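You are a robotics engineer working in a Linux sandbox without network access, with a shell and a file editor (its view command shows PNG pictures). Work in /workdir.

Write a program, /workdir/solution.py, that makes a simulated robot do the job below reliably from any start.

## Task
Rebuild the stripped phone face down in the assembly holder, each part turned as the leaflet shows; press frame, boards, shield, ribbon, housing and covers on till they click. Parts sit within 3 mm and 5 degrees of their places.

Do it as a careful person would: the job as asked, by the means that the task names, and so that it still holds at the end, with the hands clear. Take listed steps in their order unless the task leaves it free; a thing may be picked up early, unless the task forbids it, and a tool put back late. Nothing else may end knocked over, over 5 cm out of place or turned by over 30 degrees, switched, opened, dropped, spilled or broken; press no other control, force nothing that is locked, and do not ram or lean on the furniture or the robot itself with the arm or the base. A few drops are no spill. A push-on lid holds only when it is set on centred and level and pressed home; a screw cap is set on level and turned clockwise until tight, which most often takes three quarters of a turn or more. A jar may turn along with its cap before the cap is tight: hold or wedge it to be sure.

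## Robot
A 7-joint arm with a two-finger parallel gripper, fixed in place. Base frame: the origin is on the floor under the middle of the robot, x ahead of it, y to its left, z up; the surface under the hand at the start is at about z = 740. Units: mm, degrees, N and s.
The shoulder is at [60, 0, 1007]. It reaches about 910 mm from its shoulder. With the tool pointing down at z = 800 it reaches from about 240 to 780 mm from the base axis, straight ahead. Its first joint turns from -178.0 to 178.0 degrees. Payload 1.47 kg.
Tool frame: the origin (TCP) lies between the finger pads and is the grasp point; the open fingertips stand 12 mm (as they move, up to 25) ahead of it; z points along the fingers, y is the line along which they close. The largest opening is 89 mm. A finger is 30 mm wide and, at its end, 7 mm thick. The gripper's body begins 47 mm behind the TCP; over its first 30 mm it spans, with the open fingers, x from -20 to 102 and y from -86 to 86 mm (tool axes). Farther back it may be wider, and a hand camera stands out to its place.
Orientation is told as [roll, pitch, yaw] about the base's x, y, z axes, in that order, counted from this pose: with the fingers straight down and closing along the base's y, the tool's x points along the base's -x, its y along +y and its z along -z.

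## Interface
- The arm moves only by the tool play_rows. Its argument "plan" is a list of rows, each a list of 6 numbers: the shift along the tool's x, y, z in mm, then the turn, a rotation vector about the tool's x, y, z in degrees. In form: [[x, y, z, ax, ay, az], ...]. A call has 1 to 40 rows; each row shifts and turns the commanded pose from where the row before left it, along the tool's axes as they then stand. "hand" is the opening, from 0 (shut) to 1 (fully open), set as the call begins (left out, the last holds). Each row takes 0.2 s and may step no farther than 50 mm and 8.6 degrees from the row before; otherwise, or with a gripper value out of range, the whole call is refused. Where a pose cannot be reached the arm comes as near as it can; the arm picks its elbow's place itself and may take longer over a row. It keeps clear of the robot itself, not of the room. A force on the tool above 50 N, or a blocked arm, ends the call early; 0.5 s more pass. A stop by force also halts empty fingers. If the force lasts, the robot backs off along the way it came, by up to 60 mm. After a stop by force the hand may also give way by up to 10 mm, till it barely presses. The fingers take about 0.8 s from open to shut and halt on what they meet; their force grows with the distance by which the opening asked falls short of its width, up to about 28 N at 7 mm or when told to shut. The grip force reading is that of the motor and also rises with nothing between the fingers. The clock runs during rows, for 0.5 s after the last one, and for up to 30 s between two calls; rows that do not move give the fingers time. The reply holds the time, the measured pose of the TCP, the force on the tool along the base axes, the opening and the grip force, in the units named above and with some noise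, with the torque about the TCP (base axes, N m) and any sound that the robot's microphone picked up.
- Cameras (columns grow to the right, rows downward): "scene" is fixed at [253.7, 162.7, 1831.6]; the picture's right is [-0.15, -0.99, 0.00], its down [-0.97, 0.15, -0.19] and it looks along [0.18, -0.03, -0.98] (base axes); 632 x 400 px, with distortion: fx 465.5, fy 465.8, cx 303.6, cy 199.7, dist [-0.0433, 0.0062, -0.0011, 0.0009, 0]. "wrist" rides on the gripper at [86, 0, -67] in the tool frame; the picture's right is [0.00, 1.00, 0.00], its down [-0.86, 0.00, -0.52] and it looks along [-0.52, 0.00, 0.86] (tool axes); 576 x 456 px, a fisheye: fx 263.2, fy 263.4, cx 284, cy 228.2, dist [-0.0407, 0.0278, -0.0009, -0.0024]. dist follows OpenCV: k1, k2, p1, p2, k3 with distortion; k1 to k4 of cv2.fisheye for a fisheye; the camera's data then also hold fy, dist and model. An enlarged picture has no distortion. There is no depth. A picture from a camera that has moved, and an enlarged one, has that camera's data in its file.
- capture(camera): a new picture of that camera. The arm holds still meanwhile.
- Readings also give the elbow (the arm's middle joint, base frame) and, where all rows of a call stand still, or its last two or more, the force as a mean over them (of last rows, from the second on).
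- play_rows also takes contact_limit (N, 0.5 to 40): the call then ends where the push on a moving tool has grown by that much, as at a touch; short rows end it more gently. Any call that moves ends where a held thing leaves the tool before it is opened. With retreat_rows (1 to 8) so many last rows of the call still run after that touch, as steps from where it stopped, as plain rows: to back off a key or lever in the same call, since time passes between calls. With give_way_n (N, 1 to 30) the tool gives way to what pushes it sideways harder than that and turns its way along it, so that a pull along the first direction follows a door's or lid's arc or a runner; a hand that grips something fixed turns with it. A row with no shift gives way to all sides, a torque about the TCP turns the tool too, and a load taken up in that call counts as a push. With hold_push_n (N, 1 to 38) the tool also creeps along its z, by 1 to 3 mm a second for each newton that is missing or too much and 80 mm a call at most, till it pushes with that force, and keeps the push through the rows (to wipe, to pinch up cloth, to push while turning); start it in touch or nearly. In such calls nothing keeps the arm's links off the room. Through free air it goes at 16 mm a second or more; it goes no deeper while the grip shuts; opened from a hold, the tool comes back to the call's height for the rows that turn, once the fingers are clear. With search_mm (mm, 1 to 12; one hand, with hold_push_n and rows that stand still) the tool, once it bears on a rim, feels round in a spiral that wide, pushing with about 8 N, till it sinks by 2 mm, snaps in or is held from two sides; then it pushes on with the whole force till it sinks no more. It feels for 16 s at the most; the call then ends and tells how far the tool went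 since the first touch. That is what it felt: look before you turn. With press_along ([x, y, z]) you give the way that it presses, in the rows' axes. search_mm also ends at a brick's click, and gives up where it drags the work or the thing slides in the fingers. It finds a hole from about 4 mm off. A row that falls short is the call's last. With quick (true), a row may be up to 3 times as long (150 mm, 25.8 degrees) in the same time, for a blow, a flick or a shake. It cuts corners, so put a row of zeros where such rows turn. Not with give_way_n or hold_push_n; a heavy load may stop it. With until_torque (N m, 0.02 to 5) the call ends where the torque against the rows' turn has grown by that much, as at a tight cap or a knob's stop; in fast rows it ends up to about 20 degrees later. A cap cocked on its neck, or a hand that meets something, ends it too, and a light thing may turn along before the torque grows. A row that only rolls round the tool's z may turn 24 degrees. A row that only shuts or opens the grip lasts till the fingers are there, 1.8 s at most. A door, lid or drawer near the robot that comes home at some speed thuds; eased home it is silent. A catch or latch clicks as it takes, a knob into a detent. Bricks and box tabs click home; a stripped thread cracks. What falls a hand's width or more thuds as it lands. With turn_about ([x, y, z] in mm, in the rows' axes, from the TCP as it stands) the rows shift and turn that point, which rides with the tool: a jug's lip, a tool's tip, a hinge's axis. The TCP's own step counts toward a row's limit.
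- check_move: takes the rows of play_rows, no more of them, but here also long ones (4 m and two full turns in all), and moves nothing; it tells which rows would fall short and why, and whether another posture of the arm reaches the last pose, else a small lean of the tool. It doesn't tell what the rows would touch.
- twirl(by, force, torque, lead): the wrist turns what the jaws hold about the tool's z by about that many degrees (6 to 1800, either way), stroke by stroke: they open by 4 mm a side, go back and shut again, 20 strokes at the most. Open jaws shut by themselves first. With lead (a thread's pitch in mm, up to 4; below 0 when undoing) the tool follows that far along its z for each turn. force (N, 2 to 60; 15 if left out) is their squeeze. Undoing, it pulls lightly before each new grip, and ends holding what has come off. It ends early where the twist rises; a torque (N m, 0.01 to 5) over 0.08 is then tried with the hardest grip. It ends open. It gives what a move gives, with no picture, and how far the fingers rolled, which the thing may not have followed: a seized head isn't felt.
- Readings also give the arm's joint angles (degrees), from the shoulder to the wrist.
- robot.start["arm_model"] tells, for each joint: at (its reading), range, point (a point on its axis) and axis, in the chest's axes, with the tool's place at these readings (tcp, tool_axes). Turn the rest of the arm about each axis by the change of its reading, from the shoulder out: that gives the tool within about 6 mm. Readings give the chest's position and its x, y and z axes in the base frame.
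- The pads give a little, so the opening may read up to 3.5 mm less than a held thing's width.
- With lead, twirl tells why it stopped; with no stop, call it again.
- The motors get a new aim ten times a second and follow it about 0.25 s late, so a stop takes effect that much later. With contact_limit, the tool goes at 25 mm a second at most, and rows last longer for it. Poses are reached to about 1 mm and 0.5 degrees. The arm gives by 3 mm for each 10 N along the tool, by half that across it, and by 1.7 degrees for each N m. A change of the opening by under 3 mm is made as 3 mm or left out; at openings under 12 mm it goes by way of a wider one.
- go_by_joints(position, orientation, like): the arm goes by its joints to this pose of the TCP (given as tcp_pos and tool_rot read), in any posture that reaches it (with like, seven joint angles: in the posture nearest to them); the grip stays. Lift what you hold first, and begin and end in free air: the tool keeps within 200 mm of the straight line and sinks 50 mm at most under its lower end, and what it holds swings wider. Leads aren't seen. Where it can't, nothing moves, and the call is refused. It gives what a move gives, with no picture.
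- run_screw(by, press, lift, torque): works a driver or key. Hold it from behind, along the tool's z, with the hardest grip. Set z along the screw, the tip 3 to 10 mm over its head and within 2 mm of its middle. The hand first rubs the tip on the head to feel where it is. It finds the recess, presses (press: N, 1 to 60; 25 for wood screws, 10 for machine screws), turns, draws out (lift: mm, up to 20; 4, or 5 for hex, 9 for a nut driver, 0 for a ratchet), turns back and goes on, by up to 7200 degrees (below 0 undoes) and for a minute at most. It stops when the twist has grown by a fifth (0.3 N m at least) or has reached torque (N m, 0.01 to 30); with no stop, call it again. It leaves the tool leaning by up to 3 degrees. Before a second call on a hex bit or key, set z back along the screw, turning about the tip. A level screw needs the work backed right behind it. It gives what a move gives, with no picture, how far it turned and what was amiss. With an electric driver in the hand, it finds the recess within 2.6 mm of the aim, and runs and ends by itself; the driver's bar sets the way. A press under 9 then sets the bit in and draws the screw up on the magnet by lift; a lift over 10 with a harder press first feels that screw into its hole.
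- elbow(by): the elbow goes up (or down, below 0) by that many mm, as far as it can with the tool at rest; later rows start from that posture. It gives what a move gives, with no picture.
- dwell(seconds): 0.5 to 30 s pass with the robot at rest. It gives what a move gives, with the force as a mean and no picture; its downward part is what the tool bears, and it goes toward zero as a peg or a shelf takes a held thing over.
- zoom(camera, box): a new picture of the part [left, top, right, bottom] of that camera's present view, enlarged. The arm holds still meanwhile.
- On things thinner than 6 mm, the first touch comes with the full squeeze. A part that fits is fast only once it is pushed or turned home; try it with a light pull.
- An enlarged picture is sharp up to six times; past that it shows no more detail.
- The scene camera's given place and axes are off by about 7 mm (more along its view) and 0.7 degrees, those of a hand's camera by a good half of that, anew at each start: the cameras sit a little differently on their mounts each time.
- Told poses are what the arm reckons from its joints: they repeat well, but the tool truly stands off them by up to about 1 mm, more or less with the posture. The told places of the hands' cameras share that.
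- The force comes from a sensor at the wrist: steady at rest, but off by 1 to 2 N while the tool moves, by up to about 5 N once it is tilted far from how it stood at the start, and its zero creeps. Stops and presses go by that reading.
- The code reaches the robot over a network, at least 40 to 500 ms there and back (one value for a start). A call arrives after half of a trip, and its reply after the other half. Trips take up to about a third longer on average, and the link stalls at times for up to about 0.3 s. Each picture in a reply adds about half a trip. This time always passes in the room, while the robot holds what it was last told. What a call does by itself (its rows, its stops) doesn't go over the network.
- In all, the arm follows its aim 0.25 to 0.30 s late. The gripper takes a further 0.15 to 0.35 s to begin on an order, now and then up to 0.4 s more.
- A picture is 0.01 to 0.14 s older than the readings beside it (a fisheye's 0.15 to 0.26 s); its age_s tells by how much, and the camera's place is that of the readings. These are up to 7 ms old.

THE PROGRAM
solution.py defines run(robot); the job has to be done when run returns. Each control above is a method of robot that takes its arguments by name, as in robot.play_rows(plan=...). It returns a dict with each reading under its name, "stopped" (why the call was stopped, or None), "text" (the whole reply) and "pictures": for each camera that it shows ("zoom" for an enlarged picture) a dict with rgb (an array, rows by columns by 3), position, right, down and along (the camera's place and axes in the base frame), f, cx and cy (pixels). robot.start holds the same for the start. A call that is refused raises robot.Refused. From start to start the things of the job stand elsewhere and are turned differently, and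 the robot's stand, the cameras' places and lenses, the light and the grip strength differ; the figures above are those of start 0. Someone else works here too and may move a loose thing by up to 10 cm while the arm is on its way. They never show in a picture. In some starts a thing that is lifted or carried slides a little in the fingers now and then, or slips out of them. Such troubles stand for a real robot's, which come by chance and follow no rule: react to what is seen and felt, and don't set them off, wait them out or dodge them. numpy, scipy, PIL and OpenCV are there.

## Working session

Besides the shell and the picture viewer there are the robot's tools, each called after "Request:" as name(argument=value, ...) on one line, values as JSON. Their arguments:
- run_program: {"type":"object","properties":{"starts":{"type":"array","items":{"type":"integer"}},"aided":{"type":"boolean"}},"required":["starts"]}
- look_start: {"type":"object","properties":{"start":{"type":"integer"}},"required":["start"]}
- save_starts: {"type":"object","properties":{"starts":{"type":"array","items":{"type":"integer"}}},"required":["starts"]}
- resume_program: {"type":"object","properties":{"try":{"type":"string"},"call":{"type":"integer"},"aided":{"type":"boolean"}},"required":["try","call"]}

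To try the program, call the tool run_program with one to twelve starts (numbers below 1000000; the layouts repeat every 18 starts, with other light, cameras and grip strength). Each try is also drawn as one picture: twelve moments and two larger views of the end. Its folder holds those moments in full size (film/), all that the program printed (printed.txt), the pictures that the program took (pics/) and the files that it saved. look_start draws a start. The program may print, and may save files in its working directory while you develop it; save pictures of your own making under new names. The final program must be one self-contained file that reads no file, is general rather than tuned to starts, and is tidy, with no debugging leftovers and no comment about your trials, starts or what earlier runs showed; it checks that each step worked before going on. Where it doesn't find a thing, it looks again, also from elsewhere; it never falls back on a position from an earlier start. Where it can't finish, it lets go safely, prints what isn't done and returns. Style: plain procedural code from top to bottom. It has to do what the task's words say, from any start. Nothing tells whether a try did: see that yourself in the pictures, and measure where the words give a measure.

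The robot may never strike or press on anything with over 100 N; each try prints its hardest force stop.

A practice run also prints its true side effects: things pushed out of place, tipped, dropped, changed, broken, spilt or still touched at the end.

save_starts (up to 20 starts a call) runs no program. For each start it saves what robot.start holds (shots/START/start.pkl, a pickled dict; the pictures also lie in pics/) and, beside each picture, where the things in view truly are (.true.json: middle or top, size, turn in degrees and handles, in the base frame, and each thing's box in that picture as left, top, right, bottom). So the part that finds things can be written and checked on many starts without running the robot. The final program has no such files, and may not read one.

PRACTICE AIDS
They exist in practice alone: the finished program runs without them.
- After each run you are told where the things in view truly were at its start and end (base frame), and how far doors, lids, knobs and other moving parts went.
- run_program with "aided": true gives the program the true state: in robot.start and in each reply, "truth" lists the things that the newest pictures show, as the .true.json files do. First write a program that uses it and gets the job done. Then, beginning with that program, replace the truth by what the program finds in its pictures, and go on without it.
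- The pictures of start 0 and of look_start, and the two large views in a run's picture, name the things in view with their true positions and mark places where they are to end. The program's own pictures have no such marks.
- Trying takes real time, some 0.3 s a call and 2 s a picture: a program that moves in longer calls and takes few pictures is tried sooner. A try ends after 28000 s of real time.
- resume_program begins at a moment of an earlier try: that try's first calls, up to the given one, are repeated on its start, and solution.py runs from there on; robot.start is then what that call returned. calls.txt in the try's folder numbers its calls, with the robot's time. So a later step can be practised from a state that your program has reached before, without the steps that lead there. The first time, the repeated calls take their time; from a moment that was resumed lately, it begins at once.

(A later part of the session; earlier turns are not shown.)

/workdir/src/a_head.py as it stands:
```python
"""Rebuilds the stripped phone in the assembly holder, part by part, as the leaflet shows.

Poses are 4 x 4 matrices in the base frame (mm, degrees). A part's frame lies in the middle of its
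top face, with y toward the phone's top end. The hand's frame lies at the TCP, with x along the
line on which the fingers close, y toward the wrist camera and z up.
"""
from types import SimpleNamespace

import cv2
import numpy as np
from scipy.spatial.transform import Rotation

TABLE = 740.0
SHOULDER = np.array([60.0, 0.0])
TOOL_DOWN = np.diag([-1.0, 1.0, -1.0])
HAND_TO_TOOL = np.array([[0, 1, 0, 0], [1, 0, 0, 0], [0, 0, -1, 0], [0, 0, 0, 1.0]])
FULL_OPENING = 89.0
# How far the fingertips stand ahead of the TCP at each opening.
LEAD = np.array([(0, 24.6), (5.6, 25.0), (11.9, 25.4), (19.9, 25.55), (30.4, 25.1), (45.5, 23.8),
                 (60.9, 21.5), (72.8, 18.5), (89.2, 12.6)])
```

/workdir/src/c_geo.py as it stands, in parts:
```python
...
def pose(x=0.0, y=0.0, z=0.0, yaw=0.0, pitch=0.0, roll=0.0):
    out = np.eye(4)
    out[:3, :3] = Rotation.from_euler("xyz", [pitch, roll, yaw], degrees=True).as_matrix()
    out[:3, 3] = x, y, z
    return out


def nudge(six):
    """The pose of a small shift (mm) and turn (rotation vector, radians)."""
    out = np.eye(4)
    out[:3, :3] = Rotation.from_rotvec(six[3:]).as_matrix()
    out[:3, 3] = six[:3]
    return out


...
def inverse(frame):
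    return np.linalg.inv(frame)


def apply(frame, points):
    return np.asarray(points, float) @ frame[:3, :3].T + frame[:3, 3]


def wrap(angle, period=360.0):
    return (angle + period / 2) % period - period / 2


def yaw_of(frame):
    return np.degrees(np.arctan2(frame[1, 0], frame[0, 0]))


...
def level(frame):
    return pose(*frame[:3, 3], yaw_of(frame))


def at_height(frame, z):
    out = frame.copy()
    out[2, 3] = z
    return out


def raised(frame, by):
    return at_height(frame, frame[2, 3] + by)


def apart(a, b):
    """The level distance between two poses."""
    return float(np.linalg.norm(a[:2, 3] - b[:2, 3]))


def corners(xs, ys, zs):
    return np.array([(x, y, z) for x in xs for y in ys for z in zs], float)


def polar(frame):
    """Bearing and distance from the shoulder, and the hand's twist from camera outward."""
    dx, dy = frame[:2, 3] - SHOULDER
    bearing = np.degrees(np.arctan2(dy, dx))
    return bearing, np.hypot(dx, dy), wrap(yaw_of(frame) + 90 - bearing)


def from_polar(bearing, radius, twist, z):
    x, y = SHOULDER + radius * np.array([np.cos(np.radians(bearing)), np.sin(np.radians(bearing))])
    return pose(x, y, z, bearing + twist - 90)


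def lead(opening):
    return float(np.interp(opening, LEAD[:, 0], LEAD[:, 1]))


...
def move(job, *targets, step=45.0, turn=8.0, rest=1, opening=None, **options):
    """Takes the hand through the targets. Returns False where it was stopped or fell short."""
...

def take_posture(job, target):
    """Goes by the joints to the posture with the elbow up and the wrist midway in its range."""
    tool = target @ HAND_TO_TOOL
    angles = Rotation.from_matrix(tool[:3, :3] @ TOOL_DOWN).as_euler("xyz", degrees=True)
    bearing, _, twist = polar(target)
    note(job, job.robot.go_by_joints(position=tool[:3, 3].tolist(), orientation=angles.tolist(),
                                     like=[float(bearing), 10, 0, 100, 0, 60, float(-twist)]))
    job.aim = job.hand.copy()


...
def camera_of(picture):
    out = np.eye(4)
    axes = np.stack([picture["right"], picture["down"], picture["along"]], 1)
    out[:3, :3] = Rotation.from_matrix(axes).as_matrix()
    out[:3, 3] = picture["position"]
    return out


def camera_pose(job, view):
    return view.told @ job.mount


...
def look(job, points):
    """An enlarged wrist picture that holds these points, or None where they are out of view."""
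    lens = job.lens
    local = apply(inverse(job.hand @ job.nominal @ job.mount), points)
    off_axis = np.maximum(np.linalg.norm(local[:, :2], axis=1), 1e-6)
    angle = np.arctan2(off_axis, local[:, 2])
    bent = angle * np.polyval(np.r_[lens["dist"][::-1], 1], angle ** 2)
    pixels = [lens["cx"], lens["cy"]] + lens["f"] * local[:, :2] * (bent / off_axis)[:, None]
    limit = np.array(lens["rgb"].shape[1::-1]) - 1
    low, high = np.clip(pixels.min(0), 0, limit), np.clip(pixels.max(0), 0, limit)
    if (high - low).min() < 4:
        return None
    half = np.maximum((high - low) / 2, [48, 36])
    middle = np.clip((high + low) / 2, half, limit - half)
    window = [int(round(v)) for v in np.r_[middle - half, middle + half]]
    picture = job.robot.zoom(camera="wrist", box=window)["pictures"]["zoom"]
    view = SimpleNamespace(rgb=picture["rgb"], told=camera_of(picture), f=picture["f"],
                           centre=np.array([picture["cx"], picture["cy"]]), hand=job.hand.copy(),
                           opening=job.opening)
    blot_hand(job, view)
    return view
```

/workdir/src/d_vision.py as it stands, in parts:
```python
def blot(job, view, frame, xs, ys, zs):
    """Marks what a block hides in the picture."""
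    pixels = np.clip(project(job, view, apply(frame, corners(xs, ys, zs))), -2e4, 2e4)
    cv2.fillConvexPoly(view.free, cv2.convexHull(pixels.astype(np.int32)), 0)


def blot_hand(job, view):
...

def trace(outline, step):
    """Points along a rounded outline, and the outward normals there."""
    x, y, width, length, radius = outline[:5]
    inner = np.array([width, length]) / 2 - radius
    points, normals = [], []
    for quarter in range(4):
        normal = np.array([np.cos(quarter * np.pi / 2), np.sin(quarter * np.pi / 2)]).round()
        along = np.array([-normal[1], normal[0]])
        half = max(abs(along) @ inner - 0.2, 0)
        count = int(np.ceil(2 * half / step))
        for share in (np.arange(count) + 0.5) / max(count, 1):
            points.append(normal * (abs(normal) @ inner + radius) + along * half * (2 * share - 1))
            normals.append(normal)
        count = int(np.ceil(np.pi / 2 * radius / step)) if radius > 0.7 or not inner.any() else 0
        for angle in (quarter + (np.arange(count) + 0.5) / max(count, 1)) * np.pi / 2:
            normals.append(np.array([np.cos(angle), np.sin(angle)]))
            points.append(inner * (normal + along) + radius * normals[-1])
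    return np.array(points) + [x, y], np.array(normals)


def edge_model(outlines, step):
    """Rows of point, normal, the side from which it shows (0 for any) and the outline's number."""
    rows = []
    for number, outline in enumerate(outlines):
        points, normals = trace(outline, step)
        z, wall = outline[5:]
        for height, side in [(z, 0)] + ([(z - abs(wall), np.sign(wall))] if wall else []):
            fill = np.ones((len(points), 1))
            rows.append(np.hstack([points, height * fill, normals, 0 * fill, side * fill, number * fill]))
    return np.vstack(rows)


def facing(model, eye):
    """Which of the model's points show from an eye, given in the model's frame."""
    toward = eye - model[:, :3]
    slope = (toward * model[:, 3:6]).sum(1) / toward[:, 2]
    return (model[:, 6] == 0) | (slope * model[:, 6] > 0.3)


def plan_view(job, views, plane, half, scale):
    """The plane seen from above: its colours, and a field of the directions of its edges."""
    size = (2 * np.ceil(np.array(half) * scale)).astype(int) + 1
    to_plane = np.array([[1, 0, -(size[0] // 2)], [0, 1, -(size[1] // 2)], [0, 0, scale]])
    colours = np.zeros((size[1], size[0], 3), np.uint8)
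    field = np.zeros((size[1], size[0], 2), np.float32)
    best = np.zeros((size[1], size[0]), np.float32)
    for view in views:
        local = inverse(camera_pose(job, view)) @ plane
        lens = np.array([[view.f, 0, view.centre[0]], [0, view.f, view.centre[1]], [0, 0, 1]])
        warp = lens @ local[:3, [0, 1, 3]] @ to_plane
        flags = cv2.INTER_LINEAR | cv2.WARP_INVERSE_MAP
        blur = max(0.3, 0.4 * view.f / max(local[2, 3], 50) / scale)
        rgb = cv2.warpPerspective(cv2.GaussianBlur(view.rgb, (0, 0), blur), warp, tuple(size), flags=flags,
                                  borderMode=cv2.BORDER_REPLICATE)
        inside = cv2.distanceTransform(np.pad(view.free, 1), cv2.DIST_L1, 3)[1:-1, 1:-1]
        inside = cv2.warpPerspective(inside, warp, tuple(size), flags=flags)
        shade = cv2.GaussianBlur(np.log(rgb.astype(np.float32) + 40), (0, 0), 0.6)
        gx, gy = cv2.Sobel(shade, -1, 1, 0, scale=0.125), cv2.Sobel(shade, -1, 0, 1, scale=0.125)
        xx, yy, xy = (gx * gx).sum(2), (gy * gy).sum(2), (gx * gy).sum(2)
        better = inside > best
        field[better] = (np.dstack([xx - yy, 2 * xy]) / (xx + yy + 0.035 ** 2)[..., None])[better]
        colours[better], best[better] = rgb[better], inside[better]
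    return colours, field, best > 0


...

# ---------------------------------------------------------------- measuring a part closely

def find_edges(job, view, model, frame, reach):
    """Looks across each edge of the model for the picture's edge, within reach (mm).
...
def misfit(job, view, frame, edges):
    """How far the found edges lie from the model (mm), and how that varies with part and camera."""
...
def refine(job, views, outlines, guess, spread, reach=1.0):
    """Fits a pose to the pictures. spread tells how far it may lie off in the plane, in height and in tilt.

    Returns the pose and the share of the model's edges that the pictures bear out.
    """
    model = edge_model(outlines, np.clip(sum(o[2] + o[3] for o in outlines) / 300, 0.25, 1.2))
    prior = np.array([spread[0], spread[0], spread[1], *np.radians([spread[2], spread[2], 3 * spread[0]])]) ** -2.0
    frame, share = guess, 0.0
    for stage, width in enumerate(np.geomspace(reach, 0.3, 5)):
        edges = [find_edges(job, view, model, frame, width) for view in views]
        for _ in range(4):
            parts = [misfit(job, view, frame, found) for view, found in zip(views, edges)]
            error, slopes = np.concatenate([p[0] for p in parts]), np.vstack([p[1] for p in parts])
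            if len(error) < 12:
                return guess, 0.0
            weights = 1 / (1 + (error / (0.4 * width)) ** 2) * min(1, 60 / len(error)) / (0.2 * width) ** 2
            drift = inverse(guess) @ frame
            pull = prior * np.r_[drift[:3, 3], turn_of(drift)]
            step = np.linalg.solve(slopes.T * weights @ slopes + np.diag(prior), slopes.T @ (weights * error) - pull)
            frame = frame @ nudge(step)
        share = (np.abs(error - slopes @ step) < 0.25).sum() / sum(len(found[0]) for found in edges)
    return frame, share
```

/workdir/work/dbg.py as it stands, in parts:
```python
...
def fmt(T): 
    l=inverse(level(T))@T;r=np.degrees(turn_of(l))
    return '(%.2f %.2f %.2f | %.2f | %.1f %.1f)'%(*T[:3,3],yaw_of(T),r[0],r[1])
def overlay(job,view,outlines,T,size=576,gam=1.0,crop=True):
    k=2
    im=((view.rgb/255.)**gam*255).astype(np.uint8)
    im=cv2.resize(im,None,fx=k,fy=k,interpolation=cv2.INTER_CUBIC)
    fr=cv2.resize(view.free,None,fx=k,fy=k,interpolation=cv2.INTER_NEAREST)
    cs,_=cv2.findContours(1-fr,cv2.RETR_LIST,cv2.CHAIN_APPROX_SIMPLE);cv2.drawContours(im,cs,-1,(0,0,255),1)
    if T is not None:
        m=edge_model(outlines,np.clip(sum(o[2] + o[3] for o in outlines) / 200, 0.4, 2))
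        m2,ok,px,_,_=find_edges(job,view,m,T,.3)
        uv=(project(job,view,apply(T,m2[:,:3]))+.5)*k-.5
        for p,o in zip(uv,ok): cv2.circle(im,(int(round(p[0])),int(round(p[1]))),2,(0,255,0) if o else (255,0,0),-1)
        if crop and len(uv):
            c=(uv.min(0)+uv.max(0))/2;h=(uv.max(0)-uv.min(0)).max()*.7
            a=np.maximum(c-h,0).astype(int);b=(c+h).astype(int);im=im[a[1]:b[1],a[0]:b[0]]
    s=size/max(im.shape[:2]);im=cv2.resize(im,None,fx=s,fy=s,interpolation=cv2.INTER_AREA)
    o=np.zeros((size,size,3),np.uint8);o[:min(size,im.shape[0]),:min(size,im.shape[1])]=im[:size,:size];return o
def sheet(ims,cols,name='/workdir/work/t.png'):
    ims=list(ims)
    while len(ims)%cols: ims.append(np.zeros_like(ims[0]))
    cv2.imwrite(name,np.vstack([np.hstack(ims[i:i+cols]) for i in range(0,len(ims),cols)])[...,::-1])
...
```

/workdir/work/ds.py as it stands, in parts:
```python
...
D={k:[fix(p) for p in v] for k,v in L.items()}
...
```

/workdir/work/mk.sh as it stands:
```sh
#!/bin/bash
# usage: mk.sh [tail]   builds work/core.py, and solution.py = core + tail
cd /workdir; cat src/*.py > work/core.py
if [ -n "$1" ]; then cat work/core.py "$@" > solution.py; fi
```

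View /workdir/work/t.png

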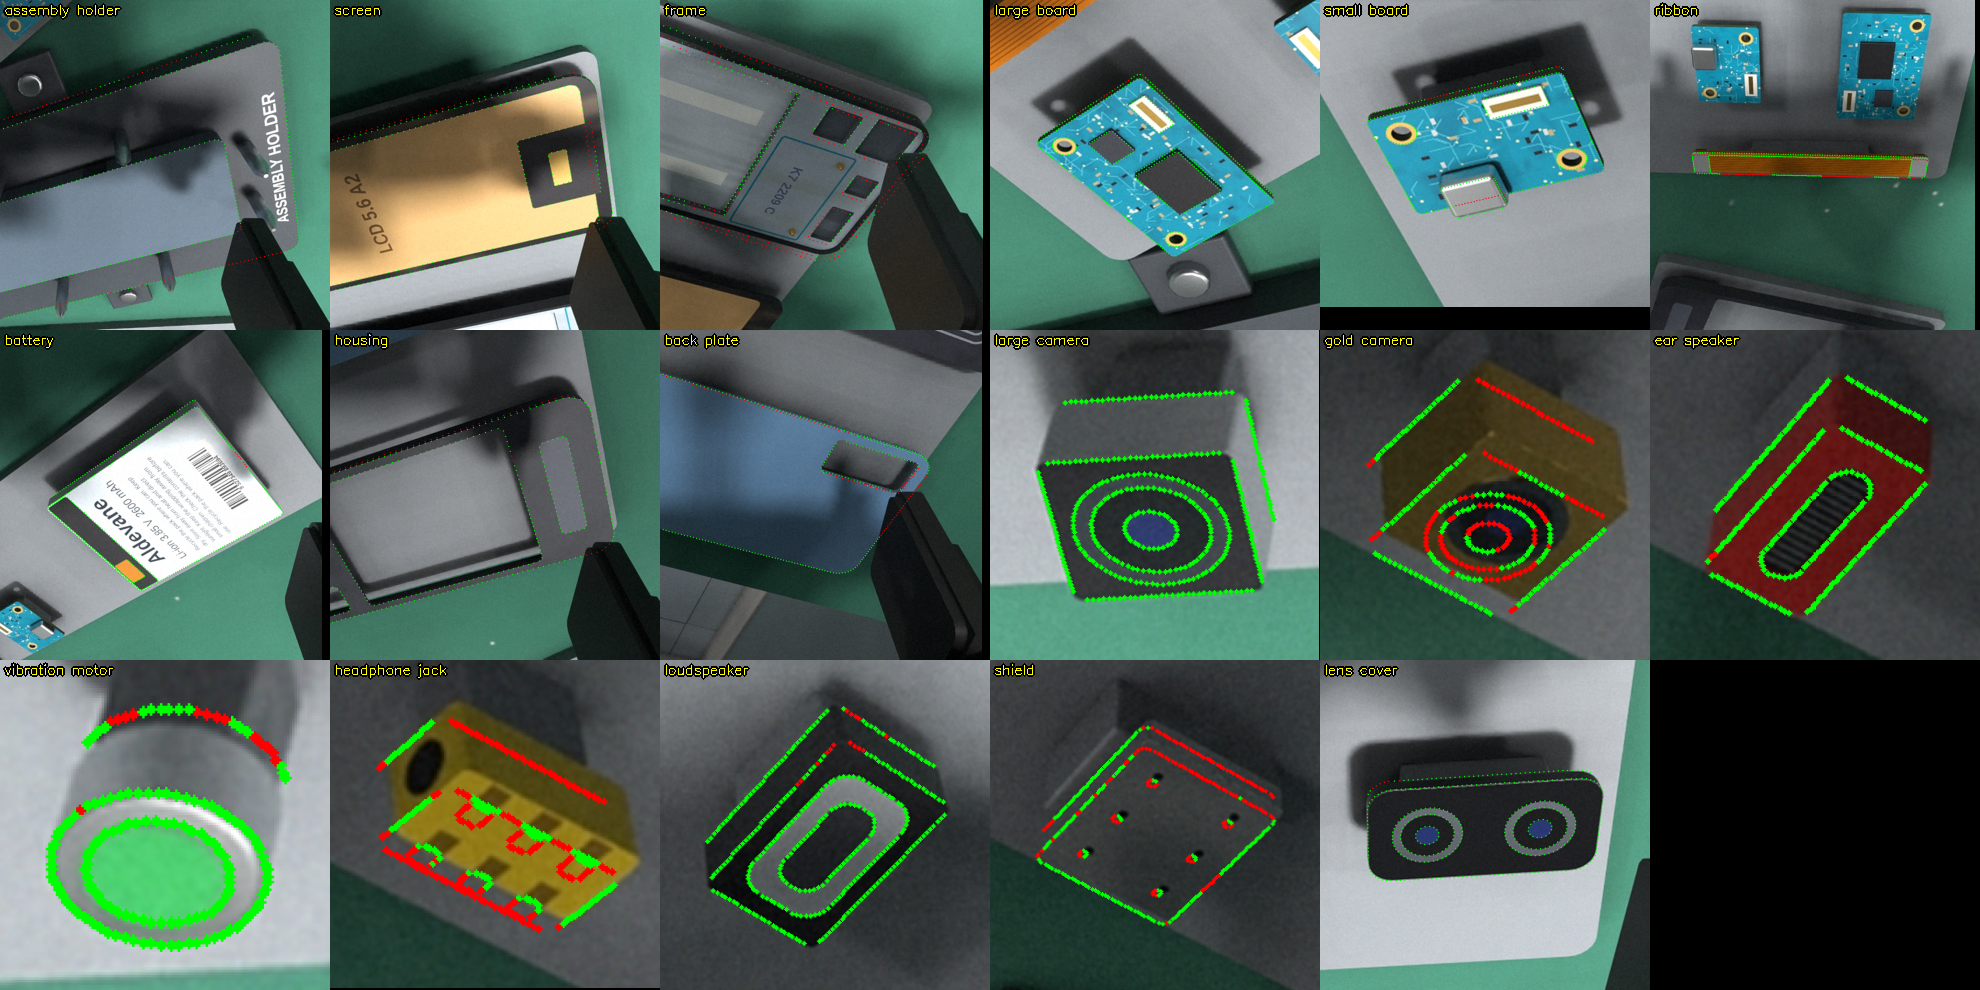

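```bash
cd /workdir && cat > src/b_parts.py <<'E'


# ---------------------------------------------------------------- the parts

BLACK, DARK, GREY, SILVER = (28, 29, 31), (58, 60, 64), (102, 106, 112), (200, 203, 204)
GOLD, ORANGE, TEAL, BLUE = (210, 170, 85), (225, 130, 45), (50, 150, 178), (38, 58, 140)


def box(colour, x, y, width, length, radius=0.0, z=0.0, wall=0.0):
    """A rounded outline at height z, with a wall down from it outside (> 0) or inside (< 0)."""
    return SimpleNamespace(colour=colour, middle=np.array([x, y], float), radius=radius, z=z, wall=wall,
                           half=np.array([width, length]) / 2)


def disc(colour, x, y, diameter, z=0.0):
    return box(colour, x, y, diameter, diameter, diameter / 2, z)


def lens(y, ring, glass, pupil):
    return [disc(GREY, 0, y, ring, 0.1), disc(BLACK, 0, y, glass, 0.15), disc(BLUE, 0, y, pupil, 0.2)]


def part(name, colour, size, radius, period, marks):
    """A part's looks from above; they repeat each time it turns by period degrees."""
    body = box(colour, 0, 0, size[0], size[1], radius, 0.0, size[2])
    return SimpleNamespace(name=name, size=np.array(size, float), outlines=[body] + marks, period=period)


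HOLDER = part("assembly holder", DARK, (110, 184, 10), 6, 360, [
    box((230, 190, 40), 0, 85.4, 92, 9, 0, 0.1), box((90, 108, 126), 0, 0, 52, 130, 4, 8)])
SCREEN = part("screen", DARK, (66, 142, 1.6), 8, 360, [
    box(GOLD, 0, -3, 60, 126, 3, 0.2), box(DARK, 0, -56, 30, 24, 1, 0.2), box(GOLD, 0, -56, 14, 6, 0, 0.3),
    disc(BLUE, -2, 64, 6, 0.2)])
FRAME = part("frame", DARK, (66, 142, 6), 8, 360, [
    box(SILVER, 0, 0, 62, 138, 6.5), box(SILVER, 0, -9, 57, 67, 0, -3, -2), disc(DARK, -24, -49.25, 10, -3),
    box(DARK, -22, 59, 15, 15, 0, -3), box(DARK, -22, 41, 12, 12, 0, -3), box(DARK, -2, 62, 9, 9, 0, -3),
    box(DARK, 18, 62, 17, 9, 0, -3), box(DARK, -20.5, -61.5, 18, 12, 0, -3), box(DARK, -6, -60.5, 8, 15, 0, -3)])
LARGE_BOARD = part("large board", TEAL, (42, 27, 1.2), 1, 360, [
    disc(GOLD, -17, 9.5, 4.6), disc(GOLD, 17, 9.5, 4.6), box(DARK, -4, -2, 14, 11, 0, 1.0, 1.0),
    box(DARK, 11.5, 2, 7, 6, 0, 0.75), box(SILVER, 13, -9.5, 9, 4, 0, 0.55)])
SMALL_BOARD = part("small board", TEAL, (30, 21, 1.2), 1, 360, [
    disc(GOLD, -11, 6.5, 4.6), disc(GOLD, 11, -6.5, 4.6), box(SILVER, 7, 7.5, 9, 4, 0, 0.55),
    box(SILVER, -4.4, -7, 8.4, 6.8, 0, 2.7)])
GOLD_CAMERA = part("gold camera", GOLD, (11, 11, 5.8), 0.5, 90, lens(0, 7.7, 5.8, 2.6))
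LARGE_CAMERA = part("large camera", DARK, (14, 14, 5.8), 0.5, 90, lens(0, 11.2, 8.56, 3.75))
EAR_SPEAKER = part("ear speaker", (170, 50, 47), (16, 8, 4.6), 0.5, 180, [box(DARK, 0, 0, 11, 3, 1.5, 0.2)])
SELFIE_CAMERA = part("selfie camera", BLUE, (8, 8, 5), 0.5, 90, [box(GOLD, 0, 0, 4.5, 4.5, 0, 0.2)])
JACK = part("headphone jack", (205, 175, 40), (7, 14, 5.2), 0.5, 180, [
    box((130, 95, 30), x, y, 1.65, 1.65, 0, 0.1) for x in (-2.42, 2.42) for y in (-4, 0, 4)])
LOUDSPEAKER = part("loudspeaker", DARK, (17, 11, 5), 0.5, 180, [
    box(SILVER, 0, 0, 13.1, 7.6, 2.2, 0.2), box(DARK, 0, 0, 9, 4, 1.7, 0.2)])
MOTOR = part("vibration motor", SILVER, (9, 9, 4.4), 4.5, 1, [disc((60, 165, 90), 0, 0, 6, 0.2)])
BATTERY = part("battery", SILVER, (56, 66, 4.9), 1.5, 360, [
    box(DARK, 0, 28, 55, 9, 1, 0.1), box(ORANGE, -16, 29.2, 12, 6.5, 0, 0.2)])
SHIELD = part("shield", SILVER, (19, 16, 2.9), 1, 180, [
    disc(DARK, x, y, 0.85) for x in (-6, 0, 6) for y in (-4.5, 4.5)])
RIBBON = part("ribbon", SILVER, (10, 87, 1.2), 1.2, 180, [box(ORANGE, 0, 0, 10, 75)])
HOUSING = part("housing", DARK, (66, 142, 1.2), 8, 360, [
    box(None, -22, 50, 15, 33, 2.5), box(None, 0, -9.5, 60, 70, 2.5), box(DARK, 12, 48, 26.8, 22.8, 2, 0.1),
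    box(DARK, 12, 48, 20.3, 16.3, 1, 0.1), box(GREY, 0, -58, 40, 9, 2, 0.1)])
BACK_PLATE = part("back plate", (97, 131, 162), (66, 142, 1), 8, 360, [box(None, -22, 50, 15, 33, 2.4, 0, -1)])
LENS_COVER = part("lens cover", BLACK, (19, 37, 2.2), 4, 180, lens(9, 11.24, 8.56, 3.75) + lens(-9, 11.24, 8.56, 3.75))

ORDER = [SCREEN, FRAME, LARGE_BOARD, SMALL_BOARD, GOLD_CAMERA, LARGE_CAMERA, EAR_SPEAKER,
         SELFIE_CAMERA, JACK, LOUDSPEAKER, MOTOR, BATTERY, SHIELD, RIBBON, HOUSING, BACK_PLATE,
         LENS_COVER]
E
python3 - <<'E'
s=open('/workdir/src/d_vision.py').read()
a=s.index('def trace(');b=s.index('def facing(')
s=s[:a]+'''def trace(outline, step):
    """Points along a rounded outline, and the outward normals there."""
    radius, inner = outline.radius, outline.half - outline.radius
    points, normals = [], []
    for quarter in range(4):
        normal = np.array([np.cos(quarter * np.pi / 2), np.sin(quarter * np.pi / 2)]).round()
        along = np.array([-normal[1], normal[0]])
        half = max(abs(along) @ inner - 0.2, 0)
        count = int(np.ceil(2 * half / step))
        for share in (np.arange(count) + 0.5) / max(count, 1):
            points.append(normal * (abs(normal) @ inner + radius) + along * half * (2 * share - 1))
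            normals.append(normal)
        count = int(np.ceil(np.pi / 2 * radius / step)) if radius > 0.7 or not inner.any() else 0
        for angle in (quarter + (np.arange(count) + 0.5) / max(count, 1)) * np.pi / 2:
            normals.append(np.array([np.cos(angle), np.sin(angle)]))
            points.append(inner * (normal + along) + radius * normals[-1])
    return np.array(points) + outline.middle, np.array(normals)


def edge_model(outlines, step):
    """Rows of point, normal, the side from which it shows (0 for any) and the outline's number."""
    rows = []
    for number, outline in enumerate(outlines):
        points, normals = trace(outline, step)
        feet = [(outline.z - abs(outline.wall), np.sign(outline.wall))] if outline.wall else []
        for z, side in [(outline.z, 0)] + feet:
            fill = np.ones((len(points), 1))
            rows.append(np.hstack([points, z * fill, normals, 0 * fill, side * fill, number * fill]))
    return np.vstack(rows)


def depth_inside(outline, points):
    """How far the points lie inside an outline (below 0 outside it)."""
    beyond = np.abs(points[..., :2] - outline.middle) - outline.half + outline.radius
    return outline.radius - np.linalg.norm(np.maximum(beyond, 0), axis=-1) - np.minimum(beyond.max(-1), 0)


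def colour_model(thing, blur):
    """Points spread over a part's top, and the colours that they should show."""
    across = [np.linspace(-half + blur, half - blur, 23) for half in thing.size[:2] / 2]
    points = corners(*across, [0])
    colours, solid = np.zeros((len(points), 3)), depth_inside(thing.outlines[0], points) > 0.9 * blur
    for outline in thing.outlines:
        depth = depth_inside(outline, points)
        if outline.colour is None:
            solid &= depth < -blur
        else:
            cover = np.clip(0.5 + depth / blur / 2, 0, 1)[:, None]
            colours = colours * (1 - cover) + cover * outline.colour
            points[depth > 0, 2] = outline.z
    return points[solid], colours[solid]


def likeness(seen, wanted):
    """How alike two lists of colours are (1 at the most), whatever the exposure."""
    def features(colours):
        red, green, blue = (colours / (colours.mean() + 25)).T
        shade = (red + green + blue) / 3
        return np.r_[shade - shade.mean(), red - green, blue - green]

    a, b, noise = features(seen.astype(float)), features(wanted), len(seen) * 0.13 ** 2
    return (a @ b + noise) / np.sqrt((a @ a + noise) * (b @ b + noise))


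'''+s[b:]
a=s.index('        shade = cv2.GaussianBlur(np.log');b=s.index('# ---------------------------------------------------------------- measuring a part closely')
s=s[:a]+'''        shade = cv2.GaussianBlur(np.log(rgb.astype(np.float32) + 40), (0, 0), 0.7)
        gx, gy = cv2.Sobel(shade, -1, 1, 0, scale=0.125), cv2.Sobel(shade, -1, 0, 1, scale=0.125)
        xx, yy, xy = (gx * gx).sum(2), (gy * gy).sum(2), (gx * gy).sum(2)
        strongest = cv2.dilate(xx + yy, np.ones((3, 3))) + 0.03 ** 2
        better = inside > best
        field[better] = (np.dstack([xx - yy, 2 * xy]) / strongest[..., None])[better]
        colours[better], best[better] = rgb[better], inside[better]
    return colours, field, best > 0


def search(job, views, thing, plane, reach, swing, scale, count=1):
    """The best matches (score, pose) of a part within reach (mm) and swing (degrees) of a pose."""
    radius = np.linalg.norm(thing.size[:2]) / 2
    margin = int(np.ceil((radius + 5) * scale))
    colours, field, seen = plan_view(job, views, plane, np.ones(2) * reach + margin / scale, scale)
    eye = apply(inverse(plane), camera_pose(job, views[0])[:3, 3])
    near = np.max(reach) < 60

    def cells_of(points):
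        flat = points[:, :2] + (points[:, :2] - eye[:2]) * points[:, 2:] / (eye[2] - points[:, 2:])
        return np.round(flat * scale).astype(int)

    model = edge_model([o for o in thing.outlines if o.half.min() * scale > 1.4 and (near or o.z < 4)], 0.7 / scale)
    swing = min(swing, thing.period / 2)
    steps = int(np.ceil(2 * swing / np.degrees((1.2 if near else 1.8) / (radius * scale))))
    best, best_yaw = np.float32(-1), 0.0
    for yaw in ((np.arange(steps) + 0.5) / steps * 2 - 1) * swing:
        turned = pose(yaw=yaw)
        shown = model[facing(model, apply(inverse(turned), eye)) & (near | (model[:, 6] == 0))]
        cells = np.clip(cells_of(apply(turned, shown[:, :3])) + margin, 0, 2 * margin)
        nx, ny, _ = apply(turned, shown[:, 3:6]).T
        number = shown[:, 7].astype(int)
        weights = np.bincount(number)[number] ** -0.3
        template = np.zeros((2 * margin + 1, 2 * margin + 1, 2), np.float32)
        np.add.at(template, (cells[:, 1], cells[:, 0]),
                  np.c_[nx * nx - ny * ny, 2 * nx * ny] * (weights / weights.sum())[:, None])
        score = cv2.matchTemplate(field, template, cv2.TM_CCORR)
        best, best_yaw = np.maximum(best, score), np.where(score > best, yaw, best_yaw)
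    peaks = np.argwhere(best >= cv2.dilate(best, np.ones((margin // 6 * 2 + 3,) * 2)))
    spots, wanted = colour_model(thing, max(0.5, 1.1 / scale))
    found = []
    for row, column in peaks[np.argsort(-best[tuple(peaks.T)])[:300]]:
        x, y = (np.array([column, row]) - np.array(best.shape[::-1]) // 2) / scale
        local = pose(x, y, 0, best_yaw[row, column])
        limit = np.array(seen.shape[::-1]) - 1
        cells = tuple(np.clip(cells_of(apply(local, spots)) + limit // 2, 0, limit).T[::-1])
        shown = seen[cells]
        if shown.sum() > 20:
            found.append((best[row, column] * likeness(colours[cells][shown], wanted[shown]), plane @ local))
    return sorted(found, key=lambda match: -match[0])[:count]


def spot(job, view, thing, guess, reach, swing):
    """The best match (score, pose) near a guess, to a fraction of a millimetre."""
    radius = np.linalg.norm(thing.size[:2]) / 2
    stages = [(1.8, max(1.0, 60 / radius), min(5.0, 240 / radius))]
    if reach > 2:
        stages.insert(0, (reach, swing, min(3.0, 70 / radius)))
    score = 0.0
    for reach, swing, scale in stages:
        matches = search(job, [view], thing, guess, reach, swing, scale)
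        if not matches:
            return 0.0, guess
        score, guess = max(score, matches[0][0]), matches[0][1]
    return score, guess


'''+s[b:]
s=s.replace("sum(o[2] + o[3] for o in outlines) / 300","sum(o.half.sum() for o in outlines) / 150")
open('/workdir/src/d_vision.py','w').write(s)
d=open('/workdir/work/dbg.py').read().replace("sum(o[2] + o[3] for o in outlines) / 200","sum(o.half.sum() for o in outlines) / 80")
open('/workdir/work/dbg.py','w').write(d)
E
cat > src/e_survey.py <<'E'


# ---------------------------------------------------------------- the lie of the land

def overview(job, bearing):
    """Looks at a sector of the table from high up."""
    move(job, at_height(level(job.aim), max(job.aim[2, 3], TABLE + 150)),
         from_polar(bearing, 480, 0, TABLE + 330) @ pose(pitch=13), rest=2, opening=FULL_OPENING)
    ground = from_polar(bearing, 0, 0, TABLE + 15)
    tiles = [((-240, 5), (500, 770)), ((-5, 240), (500, 770)), ((-170, 5), (230, 510)), ((-5, 170), (230, 510))]
    views = [look(job, apply(ground, corners(xs, ys, [0]))) for xs, ys in tiles]
    job.sectors[bearing] = [view for view in views if view]


def candidates(job, thing, z, count=4):
    """Where a part may lie, by the overviews, the likeliest first."""
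    scale = min(1.6, 36 / (np.linalg.norm(thing.size[:2]) / 2))
    found = []
    for bearing, views in job.sectors.items():
        found += search(job, views, thing, from_polar(bearing, 510, 0, z), (250, 280), 180, scale, count)
    kept = []
    for score, frame in sorted(found, key=lambda match: -match[0]):
        if all(apart(frame, other) > 15 for _, other in kept):
            kept.append((score, frame))
    return kept[:count]


def find_holder(job):
    """Sweeps the table till the holder shows, and then covers the rests on both its sides."""
    best = (0.0, None)
    for bearing in (0, 32, 64, -32, 96, -64):
        overview(job, bearing)
        plane = from_polar(bearing, 510, 0, TABLE + 10)
        best = max([best] + search(job, job.sectors[bearing], HOLDER, plane, (250, 280), 180, 0.4),
                   key=lambda match: match[0])
        if best[0] > 0.5:
            break
    if best[0] < 0.3:
        raise Trouble("the assembly holder wasn't found")
    job.holder = best[1]
    for bearing in (32, 64, 96, 0, -32, -64):
        if bearing not in job.sectors and abs(bearing - polar(job.holder)[0]) < 60:
            overview(job, bearing)


def table_map(job, half, scale):
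    """Where the overviews show the bare green table, and where they show anything, round the holder."""
    views = [view for sector in job.sectors.values() for view in sector]
    colours, _, seen = plan_view(job, views, at_height(level(job.holder), TABLE), (half, half), scale)
    red, green, blue = np.moveaxis(colours.astype(float), 2, 0)
    return seen & (green > 1.2 * red) & (green > 0.98 * blue), seen


def find_leaflet(job):
    """Finds the foot of the leaflet, which leans back behind the holder, and blots out its drawings."""
    half, scale = 600, 0.25
    bare, seen = table_map(job, half, scale)
    paper = np.where(bare, -1, seen).astype(np.float32)
    y, x = np.mgrid[-45:46:4, -242:243:4]
    template = np.where((np.abs(x) < 210) & (y > 0), 1.0, -1.0 * (y < 12) * (y > -25)).astype(np.float32)
    middle, best = half * scale, (-np.inf, None)
    for yaw in np.arange(-50, 50.1, 1.5):
        turned = cv2.warpAffine(paper, cv2.getRotationMatrix2D((middle, middle), yaw, 1), paper.shape[::-1])
        score = cv2.filter2D(turned, -1, template, borderType=cv2.BORDER_CONSTANT) / np.abs(template).sum()
        score[:int(middle + 95 * scale)] = -1
        _, top, _, (column, row) = cv2.minMaxLoc(score)
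        if top > best[0]:
            best = top, pose(yaw=yaw) @ pose((column - middle) / scale, (row - middle) / scale)
    job.leaflet = at_height(level(job.holder), TABLE) @ best[1] @ pose(pitch=60) if best[0] > 0.5 else None
    return best[0]


def hide_leaflet(job):
    if job.leaflet is not None:
        for view in [view for sector in job.sectors.values() for view in sector]:
            blot(job, view, job.leaflet, (-215, 215), (8, 305), [0])


def clear_of_leaflet(job, hand):
    if job.leaflet is None:
        return True
    body = np.vstack([corners((-35, 35), (104,), (45, 110)), corners((-88, 88), (-25, 25), (45, 110)),
                      corners((-55, 55), (-15, 15), [-25])])
    x, y, z = apply(inverse(job.leaflet) @ hand, body).T
    return not ((np.abs(x) < 235) & (y < 325) & (z < 12)).any()


def calibrate(job):
    """Finds how the wrist camera truly sits on the hand, from views of the holder all round."""
    facing_out = yaw_of(job.holder) - polar(job.holder)[0] + 90
    views, frames = [], []
    for x, y, z, twist in ((0, -70, 170, 0), (45, -45, 125, 0), (20, -20, 140, -80), (-45, -45, 125, 0),
                           (-20, -20, 140, 80)):
        hand = level(job.holder) @ pose(x, y, z, twist - wrap(facing_out))
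        if not clear_of_leaflet(job, hand):
            hand = raised(hand, 60)
        move(job, hand, rest=2)
        view = look(job, apply(job.holder, corners((-62, 62), (-100, 100), [0])))
        tries = [spot(job, view, HOLDER, raised(job.holder, dz), 20, 6) for dz in ((0,) if views else (-9, -3, 3, 9))]
        frame = max(tries, key=lambda match: match[0])[1]
        frame, _ = refine(job, [view], HOLDER.outlines, frame, (5, 8, 1.5), 3.0)
        frame, share = refine(job, [view], HOLDER.outlines, frame, (5, 8, 1.5))
        if share > 0.45:
            views.append(view)
            frames.append(frame)
            job.holder = frame
    if len(views) < 3:
        raise Trouble("the holder couldn't be measured")
    model = edge_model(HOLDER.outlines, 1.2)
    edges = [find_edges(job, view, model, frame, 0.4) for view, frame in zip(views, frames)]
    for width in (3, 3, 1, 1, 0.3, 0.3, 0.2, 0.2):
        fits = [misfit(job, view, job.holder, found) for view, found in zip(views, edges)]
        error, slopes = np.concatenate([f[0] for f in fits]), np.vstack([np.c_[f[1], f[2]] for f in fits])
        weights = 1 / (1 + (error / width) ** 2)
        step = np.linalg.solve(slopes.T * weights @ slopes + 1e-2 * np.eye(12), slopes.T @ (weights * error))
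        job.holder, job.mount = job.holder @ nudge(step[:6]), job.mount @ nudge(step[6:])
    return views, np.median(np.abs(error))


def feel_height(job):
    """Touches the holder's pad, and so ties the heights that the camera sees to the fingertips."""
    pad = raised(level(job.holder), PAD_HEIGHT)
    above = pad @ pose(z=lead(12))
    move(job, raised(above, 40), opening=12)
    move(job, raised(above, 18), rest=3)
    if touch(job, raised(above, -18)) is None:
        raise Trouble("the holder's pad wasn't felt")
    offset = job.hand[2, 3] - lead(job.opening) - pad[2, 3]
    job.holder = raised(job.holder, offset)
    job.mount = inverse(job.nominal) @ pose(z=offset) @ job.nominal @ job.mount
    move(job, raised(above, 45))
    return offset
E
python3 - <<'E'
s=open('/workdir/src/c_geo.py').read()
s=s.replace('''def take_posture(''','''def touch(job, target, force=2.0, step=1.5):
    """Creeps toward the target till the hand meets something. Returns the height there, or None."""
    move(job, target, step=step, rest=0, contact_limit=force)
    return job.hand[2, 3] if job.reply["stopped"] else None


def take_posture(''')
s=s.replace("lens = job.lens\n","fisheye = job.fisheye\n").replace('lens["','fisheye["')
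open('/workdir/src/c_geo.py','w').write(s)
s=open('/workdir/src/d_vision.py').read()
s=s.replace("lens = np.array([[view.f","pinhole = np.array([[view.f").replace("warp = lens @","warp = pinhole @")
open('/workdir/src/d_vision.py','w').write(s)
s=open('/workdir/src/a_head.py').read()
s+='''PAD_HEIGHT = 8.0


class Trouble(Exception):
    """A step can't be finished."""
'''
open('/workdir/src/a_head.py','w').write(s)
E
work/mk.sh
cat > work/v1.py <<'E'
from dbg import *
n,o=pickle.load(open('runs/010_start21/survey.pkl','rb'))
job=SimpleNamespace(mount=np.eye(4),sectors={})
for b,vs in o:
    vs=[SimpleNamespace(**v) for v in vs]
    for v in vs: blot_hand(job,v)
    if b>=0: job.sectors[b]=vs
for p in [HOLDER]+ORDER:
    t=time.time();c=candidates(job,p,TABLE+(10 if p is HOLDER else 16))
    print('%-16s %.1fs'%(p.name,time.time()-t),' '.join('%.2f(%d,%d,%d)'%(s,T[0,3],T[1,3],yaw_of(T)) for s,T in c[:5]))
    if p is HOLDER: job.holder=c[0][1];print(find_leaflet(job),fmt(job.leaflet));hide_leaflet(job)
E
python3 work/v1.py
cat > work/v3.py <<'E'
from dbg import *
import ds
job=SimpleNamespace(mount=np.eye(4))
def V(p):
    v=SimpleNamespace(rgb=p['rgb'],told=camera_of(p),f=p['f'],centre=np.array([p['cx'],p['cy']]));v.free=np.ones(v.rgb.shape[:2],np.uint8);return v
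G={'holder':[(HOLDER,497,76,750,-90)],'screen':[(SCREEN,428,358,754.6,-92)],'frame':[(FRAME,431,458,759,-92)],'circ':[(LARGE_BOARD,487,-35,754.2,-71),(SMALL_BOARD,440,-51,754.2,-71),(RIBBON,481,-84,754.1,-71)],'batt':[(BATTERY,360,-98,757.9,-71)],'housing':[(HOUSING,516,-210,754.2,-89)],'plate':[(BACK_PLATE,517,-310,754.2,-89)],
'smallA':[(LARGE_CAMERA,623,205,758.8,-105),(GOLD_CAMERA,611,162,758.8,-105),(EAR_SPEAKER,571,173,757.6,-105)],'smallB':[(MOTOR,542,227,757.6,-105),(JACK,530,184,758.2,-105),(LOUDSPEAKER,502,238,758,-105),(SHIELD,490,195,755.9,-105),(LENS_COVER,451,229,756.3,-105)]}
for g,l in G.items():
    for p,x,y,z,yaw in l:
        out=[];Ts=[];vs=[]
        for k in range(4):
            T=pose(x+3,y-4,z,yaw+7)
            v=max([V(q) for q in ds.D[g,k][1:]],key=lambda v:len(find_edges(job,v,edge_model(p.outlines[:1],1),T,.3)[0]))
            t=time.time();s,T=spot(job,v,p,T,20,30);T2,sh=refine(job,[v],p.outlines,T,(3,.02,.02),.7)
            out.append('%.2f %.2f d%.1f'%(s,sh,apart(T,T2)));Ts.append(T2);vs.append(v)
        T,sh=refine(job,vs,p.outlines,Ts[0],(3,3,3),.8)
        print('%-15s'%p.name,fmt(T),'%.2f'%sh,'|'.join(out),'%.1fs'%(time.time()-t))
E
python3 work/v3.py
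```

```text
assembly holder  1.4s 0.52(403,360,-44) 0.20(378,382,-45) 0.19(468,336,-130) 0.15(617,113,145)
0.9646443724632263 (601.00 376.46 740.00 | -38.79 | 60.0 -0.0)
screen           2.0s 0.42(219,526,-35) 0.12(648,-121,-131) 0.11(615,-134,-31) 0.10(633,-215,45)
frame            2.0s 0.43(138,585,-35) 0.18(535,143,-34) 0.16(617,89,-34) 0.15(220,530,144)
large board      12.9s 0.57(515,327,-42) 0.15(170,613,-35) 0.14(432,287,46) 0.14(528,341,137)
small board      15.4s 0.46(483,290,-41) 0.20(514,333,-41) 0.20(119,531,144) 0.17(500,360,49)
gold camera      2.4s 0.40(349,467,-46) 0.22(319,498,-11) 0.17(224,366,-11) 0.16(212,353,-28)
large camera     3.0s 0.42(212,353,-23) 0.40(224,366,-23) 0.37(318,499,-42) 0.19(91,561,-36)
ear speaker      4.6s 0.75(322,438,-41) 0.34(367,75,-134) 0.32(742,-51,-46) 0.31(779,-88,-46)
selfie camera    2.0s 0.35(198,554,-3) 0.11(289,469,-48) 0.11(418,194,-129) 0.11(475,287,-38)
headphone jack   3.9s 0.66(292,406,-42) 0.60(186,482,49) 0.46(490,392,-132) 0.44(435,443,-132)
loudspeaker      5.1s 0.72(233,406,-42) 0.14(545,187,-127) 0.13(87,548,-38) 0.13(20,329,-44)
vibration motor  1.1s 0.64(261,437,-19) 0.18(412,-80,-89) 0.17(336,-57,-89) 0.17(86,357,-19)
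battery          8.4s 0.61(436,203,-131) 0.38(534,141,146) 0.34(424,188,-131) 0.34(828,-97,134)
shield           6.4s 0.74(265,376,-44) 0.49(575,179,-34) 0.47(342,-80,-136) 0.44(112,534,52)
ribbon           4.4s 0.77(533,282,-40) 0.54(461,420,-135) 0.33(843,-153,-135) 0.32(669,-91,-124)
housing          1.9s 0.39(537,145,-34) 0.23(617,89,-34) 0.14(611,141,57) 0.14(479,275,-39)
back plate       1.8s 0.63(617,89,-34) 0.28(596,104,-34) 0.27(389,361,-45) 0.25(291,108,-134)
lens cover       9.9s 0.54(217,360,-44) 0.13(310,501,-108) 0.12(321,490,16) 0.11(547,203,-33)
assembly holder (496.76 76.22 749.75 | -89.95 | 0.2 0.2) 0.73 0.19 0.79 d0.3|0.25 0.66 d0.2|0.46 0.92 d0.1|0.23 0.71 d0.4 0.4s
screen          (427.68 359.16 754.73 | -91.57 | 0.0 0.2) 0.87 0.32 0.91 d0.2|0.28 0.84 d0.2|0.30 0.96 d0.1|0.30 0.91 d0.2 0.4s
frame           (430.47 459.20 758.98 | -91.47 | 0.3 0.5) 0.48 0.22 0.59 d0.2|0.14 0.52 d0.3|0.20 0.65 d0.1|0.16 0.56 d0.1 0.5s
large board     (487.28 -34.11 754.30 | -71.12 | 0.3 0.2) 0.97 0.72 1.00 d0.0|0.69 0.98 d0.1|0.65 0.98 d0.1|0.70 0.99 d0.1 0.5s
small board     (440.02 -50.36 754.28 | -71.27 | 0.0 0.2) 0.89 0.62 1.00 d0.1|0.59 0.92 d0.1|0.59 0.88 d0.1|0.58 0.97 d0.0 0.4s
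ribbon          (480.77 -82.99 754.25 | -71.08 | 0.1 -0.4) 0.82 0.86 1.00 d0.1|0.74 0.82 d0.1|0.79 1.00 d0.1|0.78 0.99 d0.1 0.5s
battery         (359.65 -96.92 758.01 | -71.11 | 0.2 -0.0) 0.96 0.44 0.99 d0.1|0.61 0.98 d0.1|0.67 1.00 d0.1|0.51 1.00 d0.1 0.5s
housing         (515.55 -208.80 754.33 | -89.06 | 0.1 0.1) 0.79 0.11 0.97 d0.2|0.33 0.79 d0.2|0.19 0.94 d0.2|0.25 0.73 d0.1 0.4s
back plate      (517.11 -308.99 754.33 | -89.02 | -0.1 0.3) 0.80 0.28 0.99 d0.1|0.46 0.71 d0.3|0.51 0.98 d0.2|0.42 0.82 d0.0 0.4s
large camera    (622.95 205.83 758.75 | -105.22 | 0.2 1.0) 0.72 0.73 1.00 d0.1|0.63 1.00 d0.1|0.64 0.93 d0.1|0.63 0.97 d0.1 0.2s
gold camera     (611.28 163.28 758.61 | -105.12 | 0.1 0.5) 0.91 0.84 1.00 d0.1|0.73 1.00 d0.1|0.75 1.00 d0.1|0.64 0.97 d0.1 0.2s
ear speaker     (570.75 174.37 757.61 | -105.20 | -0.0 -0.7) 0.91 0.83 1.00 d0.1|0.81 1.00 d0.1|0.82 0.88 d0.0|0.78 0.93 d0.1 0.2s
vibration motor (541.78 228.10 757.93 | -87.03 | 2.1 -0.4) 0.87 0.62 1.00 d0.1|0.68 0.82 d0.1|0.69 0.99 d0.1|0.52 0.86 d0.2 0.1s
headphone jack  (530.20 185.69 758.40 | -105.26 | 0.4 0.3) 0.97 0.77 1.00 d0.1|0.69 0.95 d0.1|0.74 0.99 d0.1|0.75 0.99 d0.1 0.2s
loudspeaker     (501.37 239.15 758.17 | -105.32 | -0.0 -0.2) 0.96 0.81 1.00 d0.1|0.79 0.99 d0.1|0.84 1.00 d0.1|0.70 0.95 d0.1 0.2s
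shield          (489.77 196.78 755.81 | -105.47 | 0.2 -0.0) 0.86 0.85 1.00 d0.1|0.34 0.89 d0.1|0.37 0.87 d0.1|0.46 0.78 d0.1 0.2s
lens cover      (451.26 230.11 756.35 | -105.32 | 0.2 0.8) 0.94 0.57 1.00 d0.1|0.66 0.98 d0.1|0.74 0.89 d0.0|0.64 1.00 d0.1 0.4s
```

```bash
cd /workdir && cat > work/v4.py <<'E'
from dbg import *
import ds
job=SimpleNamespace(mount=np.eye(4))
def V(p):
    v=SimpleNamespace(rgb=p['rgb'],told=camera_of(p),f=p['f'],centre=np.array([p['cx'],p['cy']]));v.free=np.ones(v.rgb.shape[:2],np.uint8);return v
vs=[V(q) for k in range(4) for q in ds.D['frame',k][1:]]
print(len(vs))
T,sh=refine(job,vs,FRAME.outlines[2:],pose(430.47,459.2,758.98,-91.47),(3,3,3),.8);print(fmt(T),sh)
ims=[overlay(job,v,FRAME.outlines,T,800,.8,False) for v in vs[:2]+vs[len(vs)//4:len(vs)//4+2]]
sheet(ims,2)
E
python3 work/v4.py
```

```text
8
(430.44 459.17 759.01 | -91.68 | 0.0 0.5) 0.7600827300930714
```

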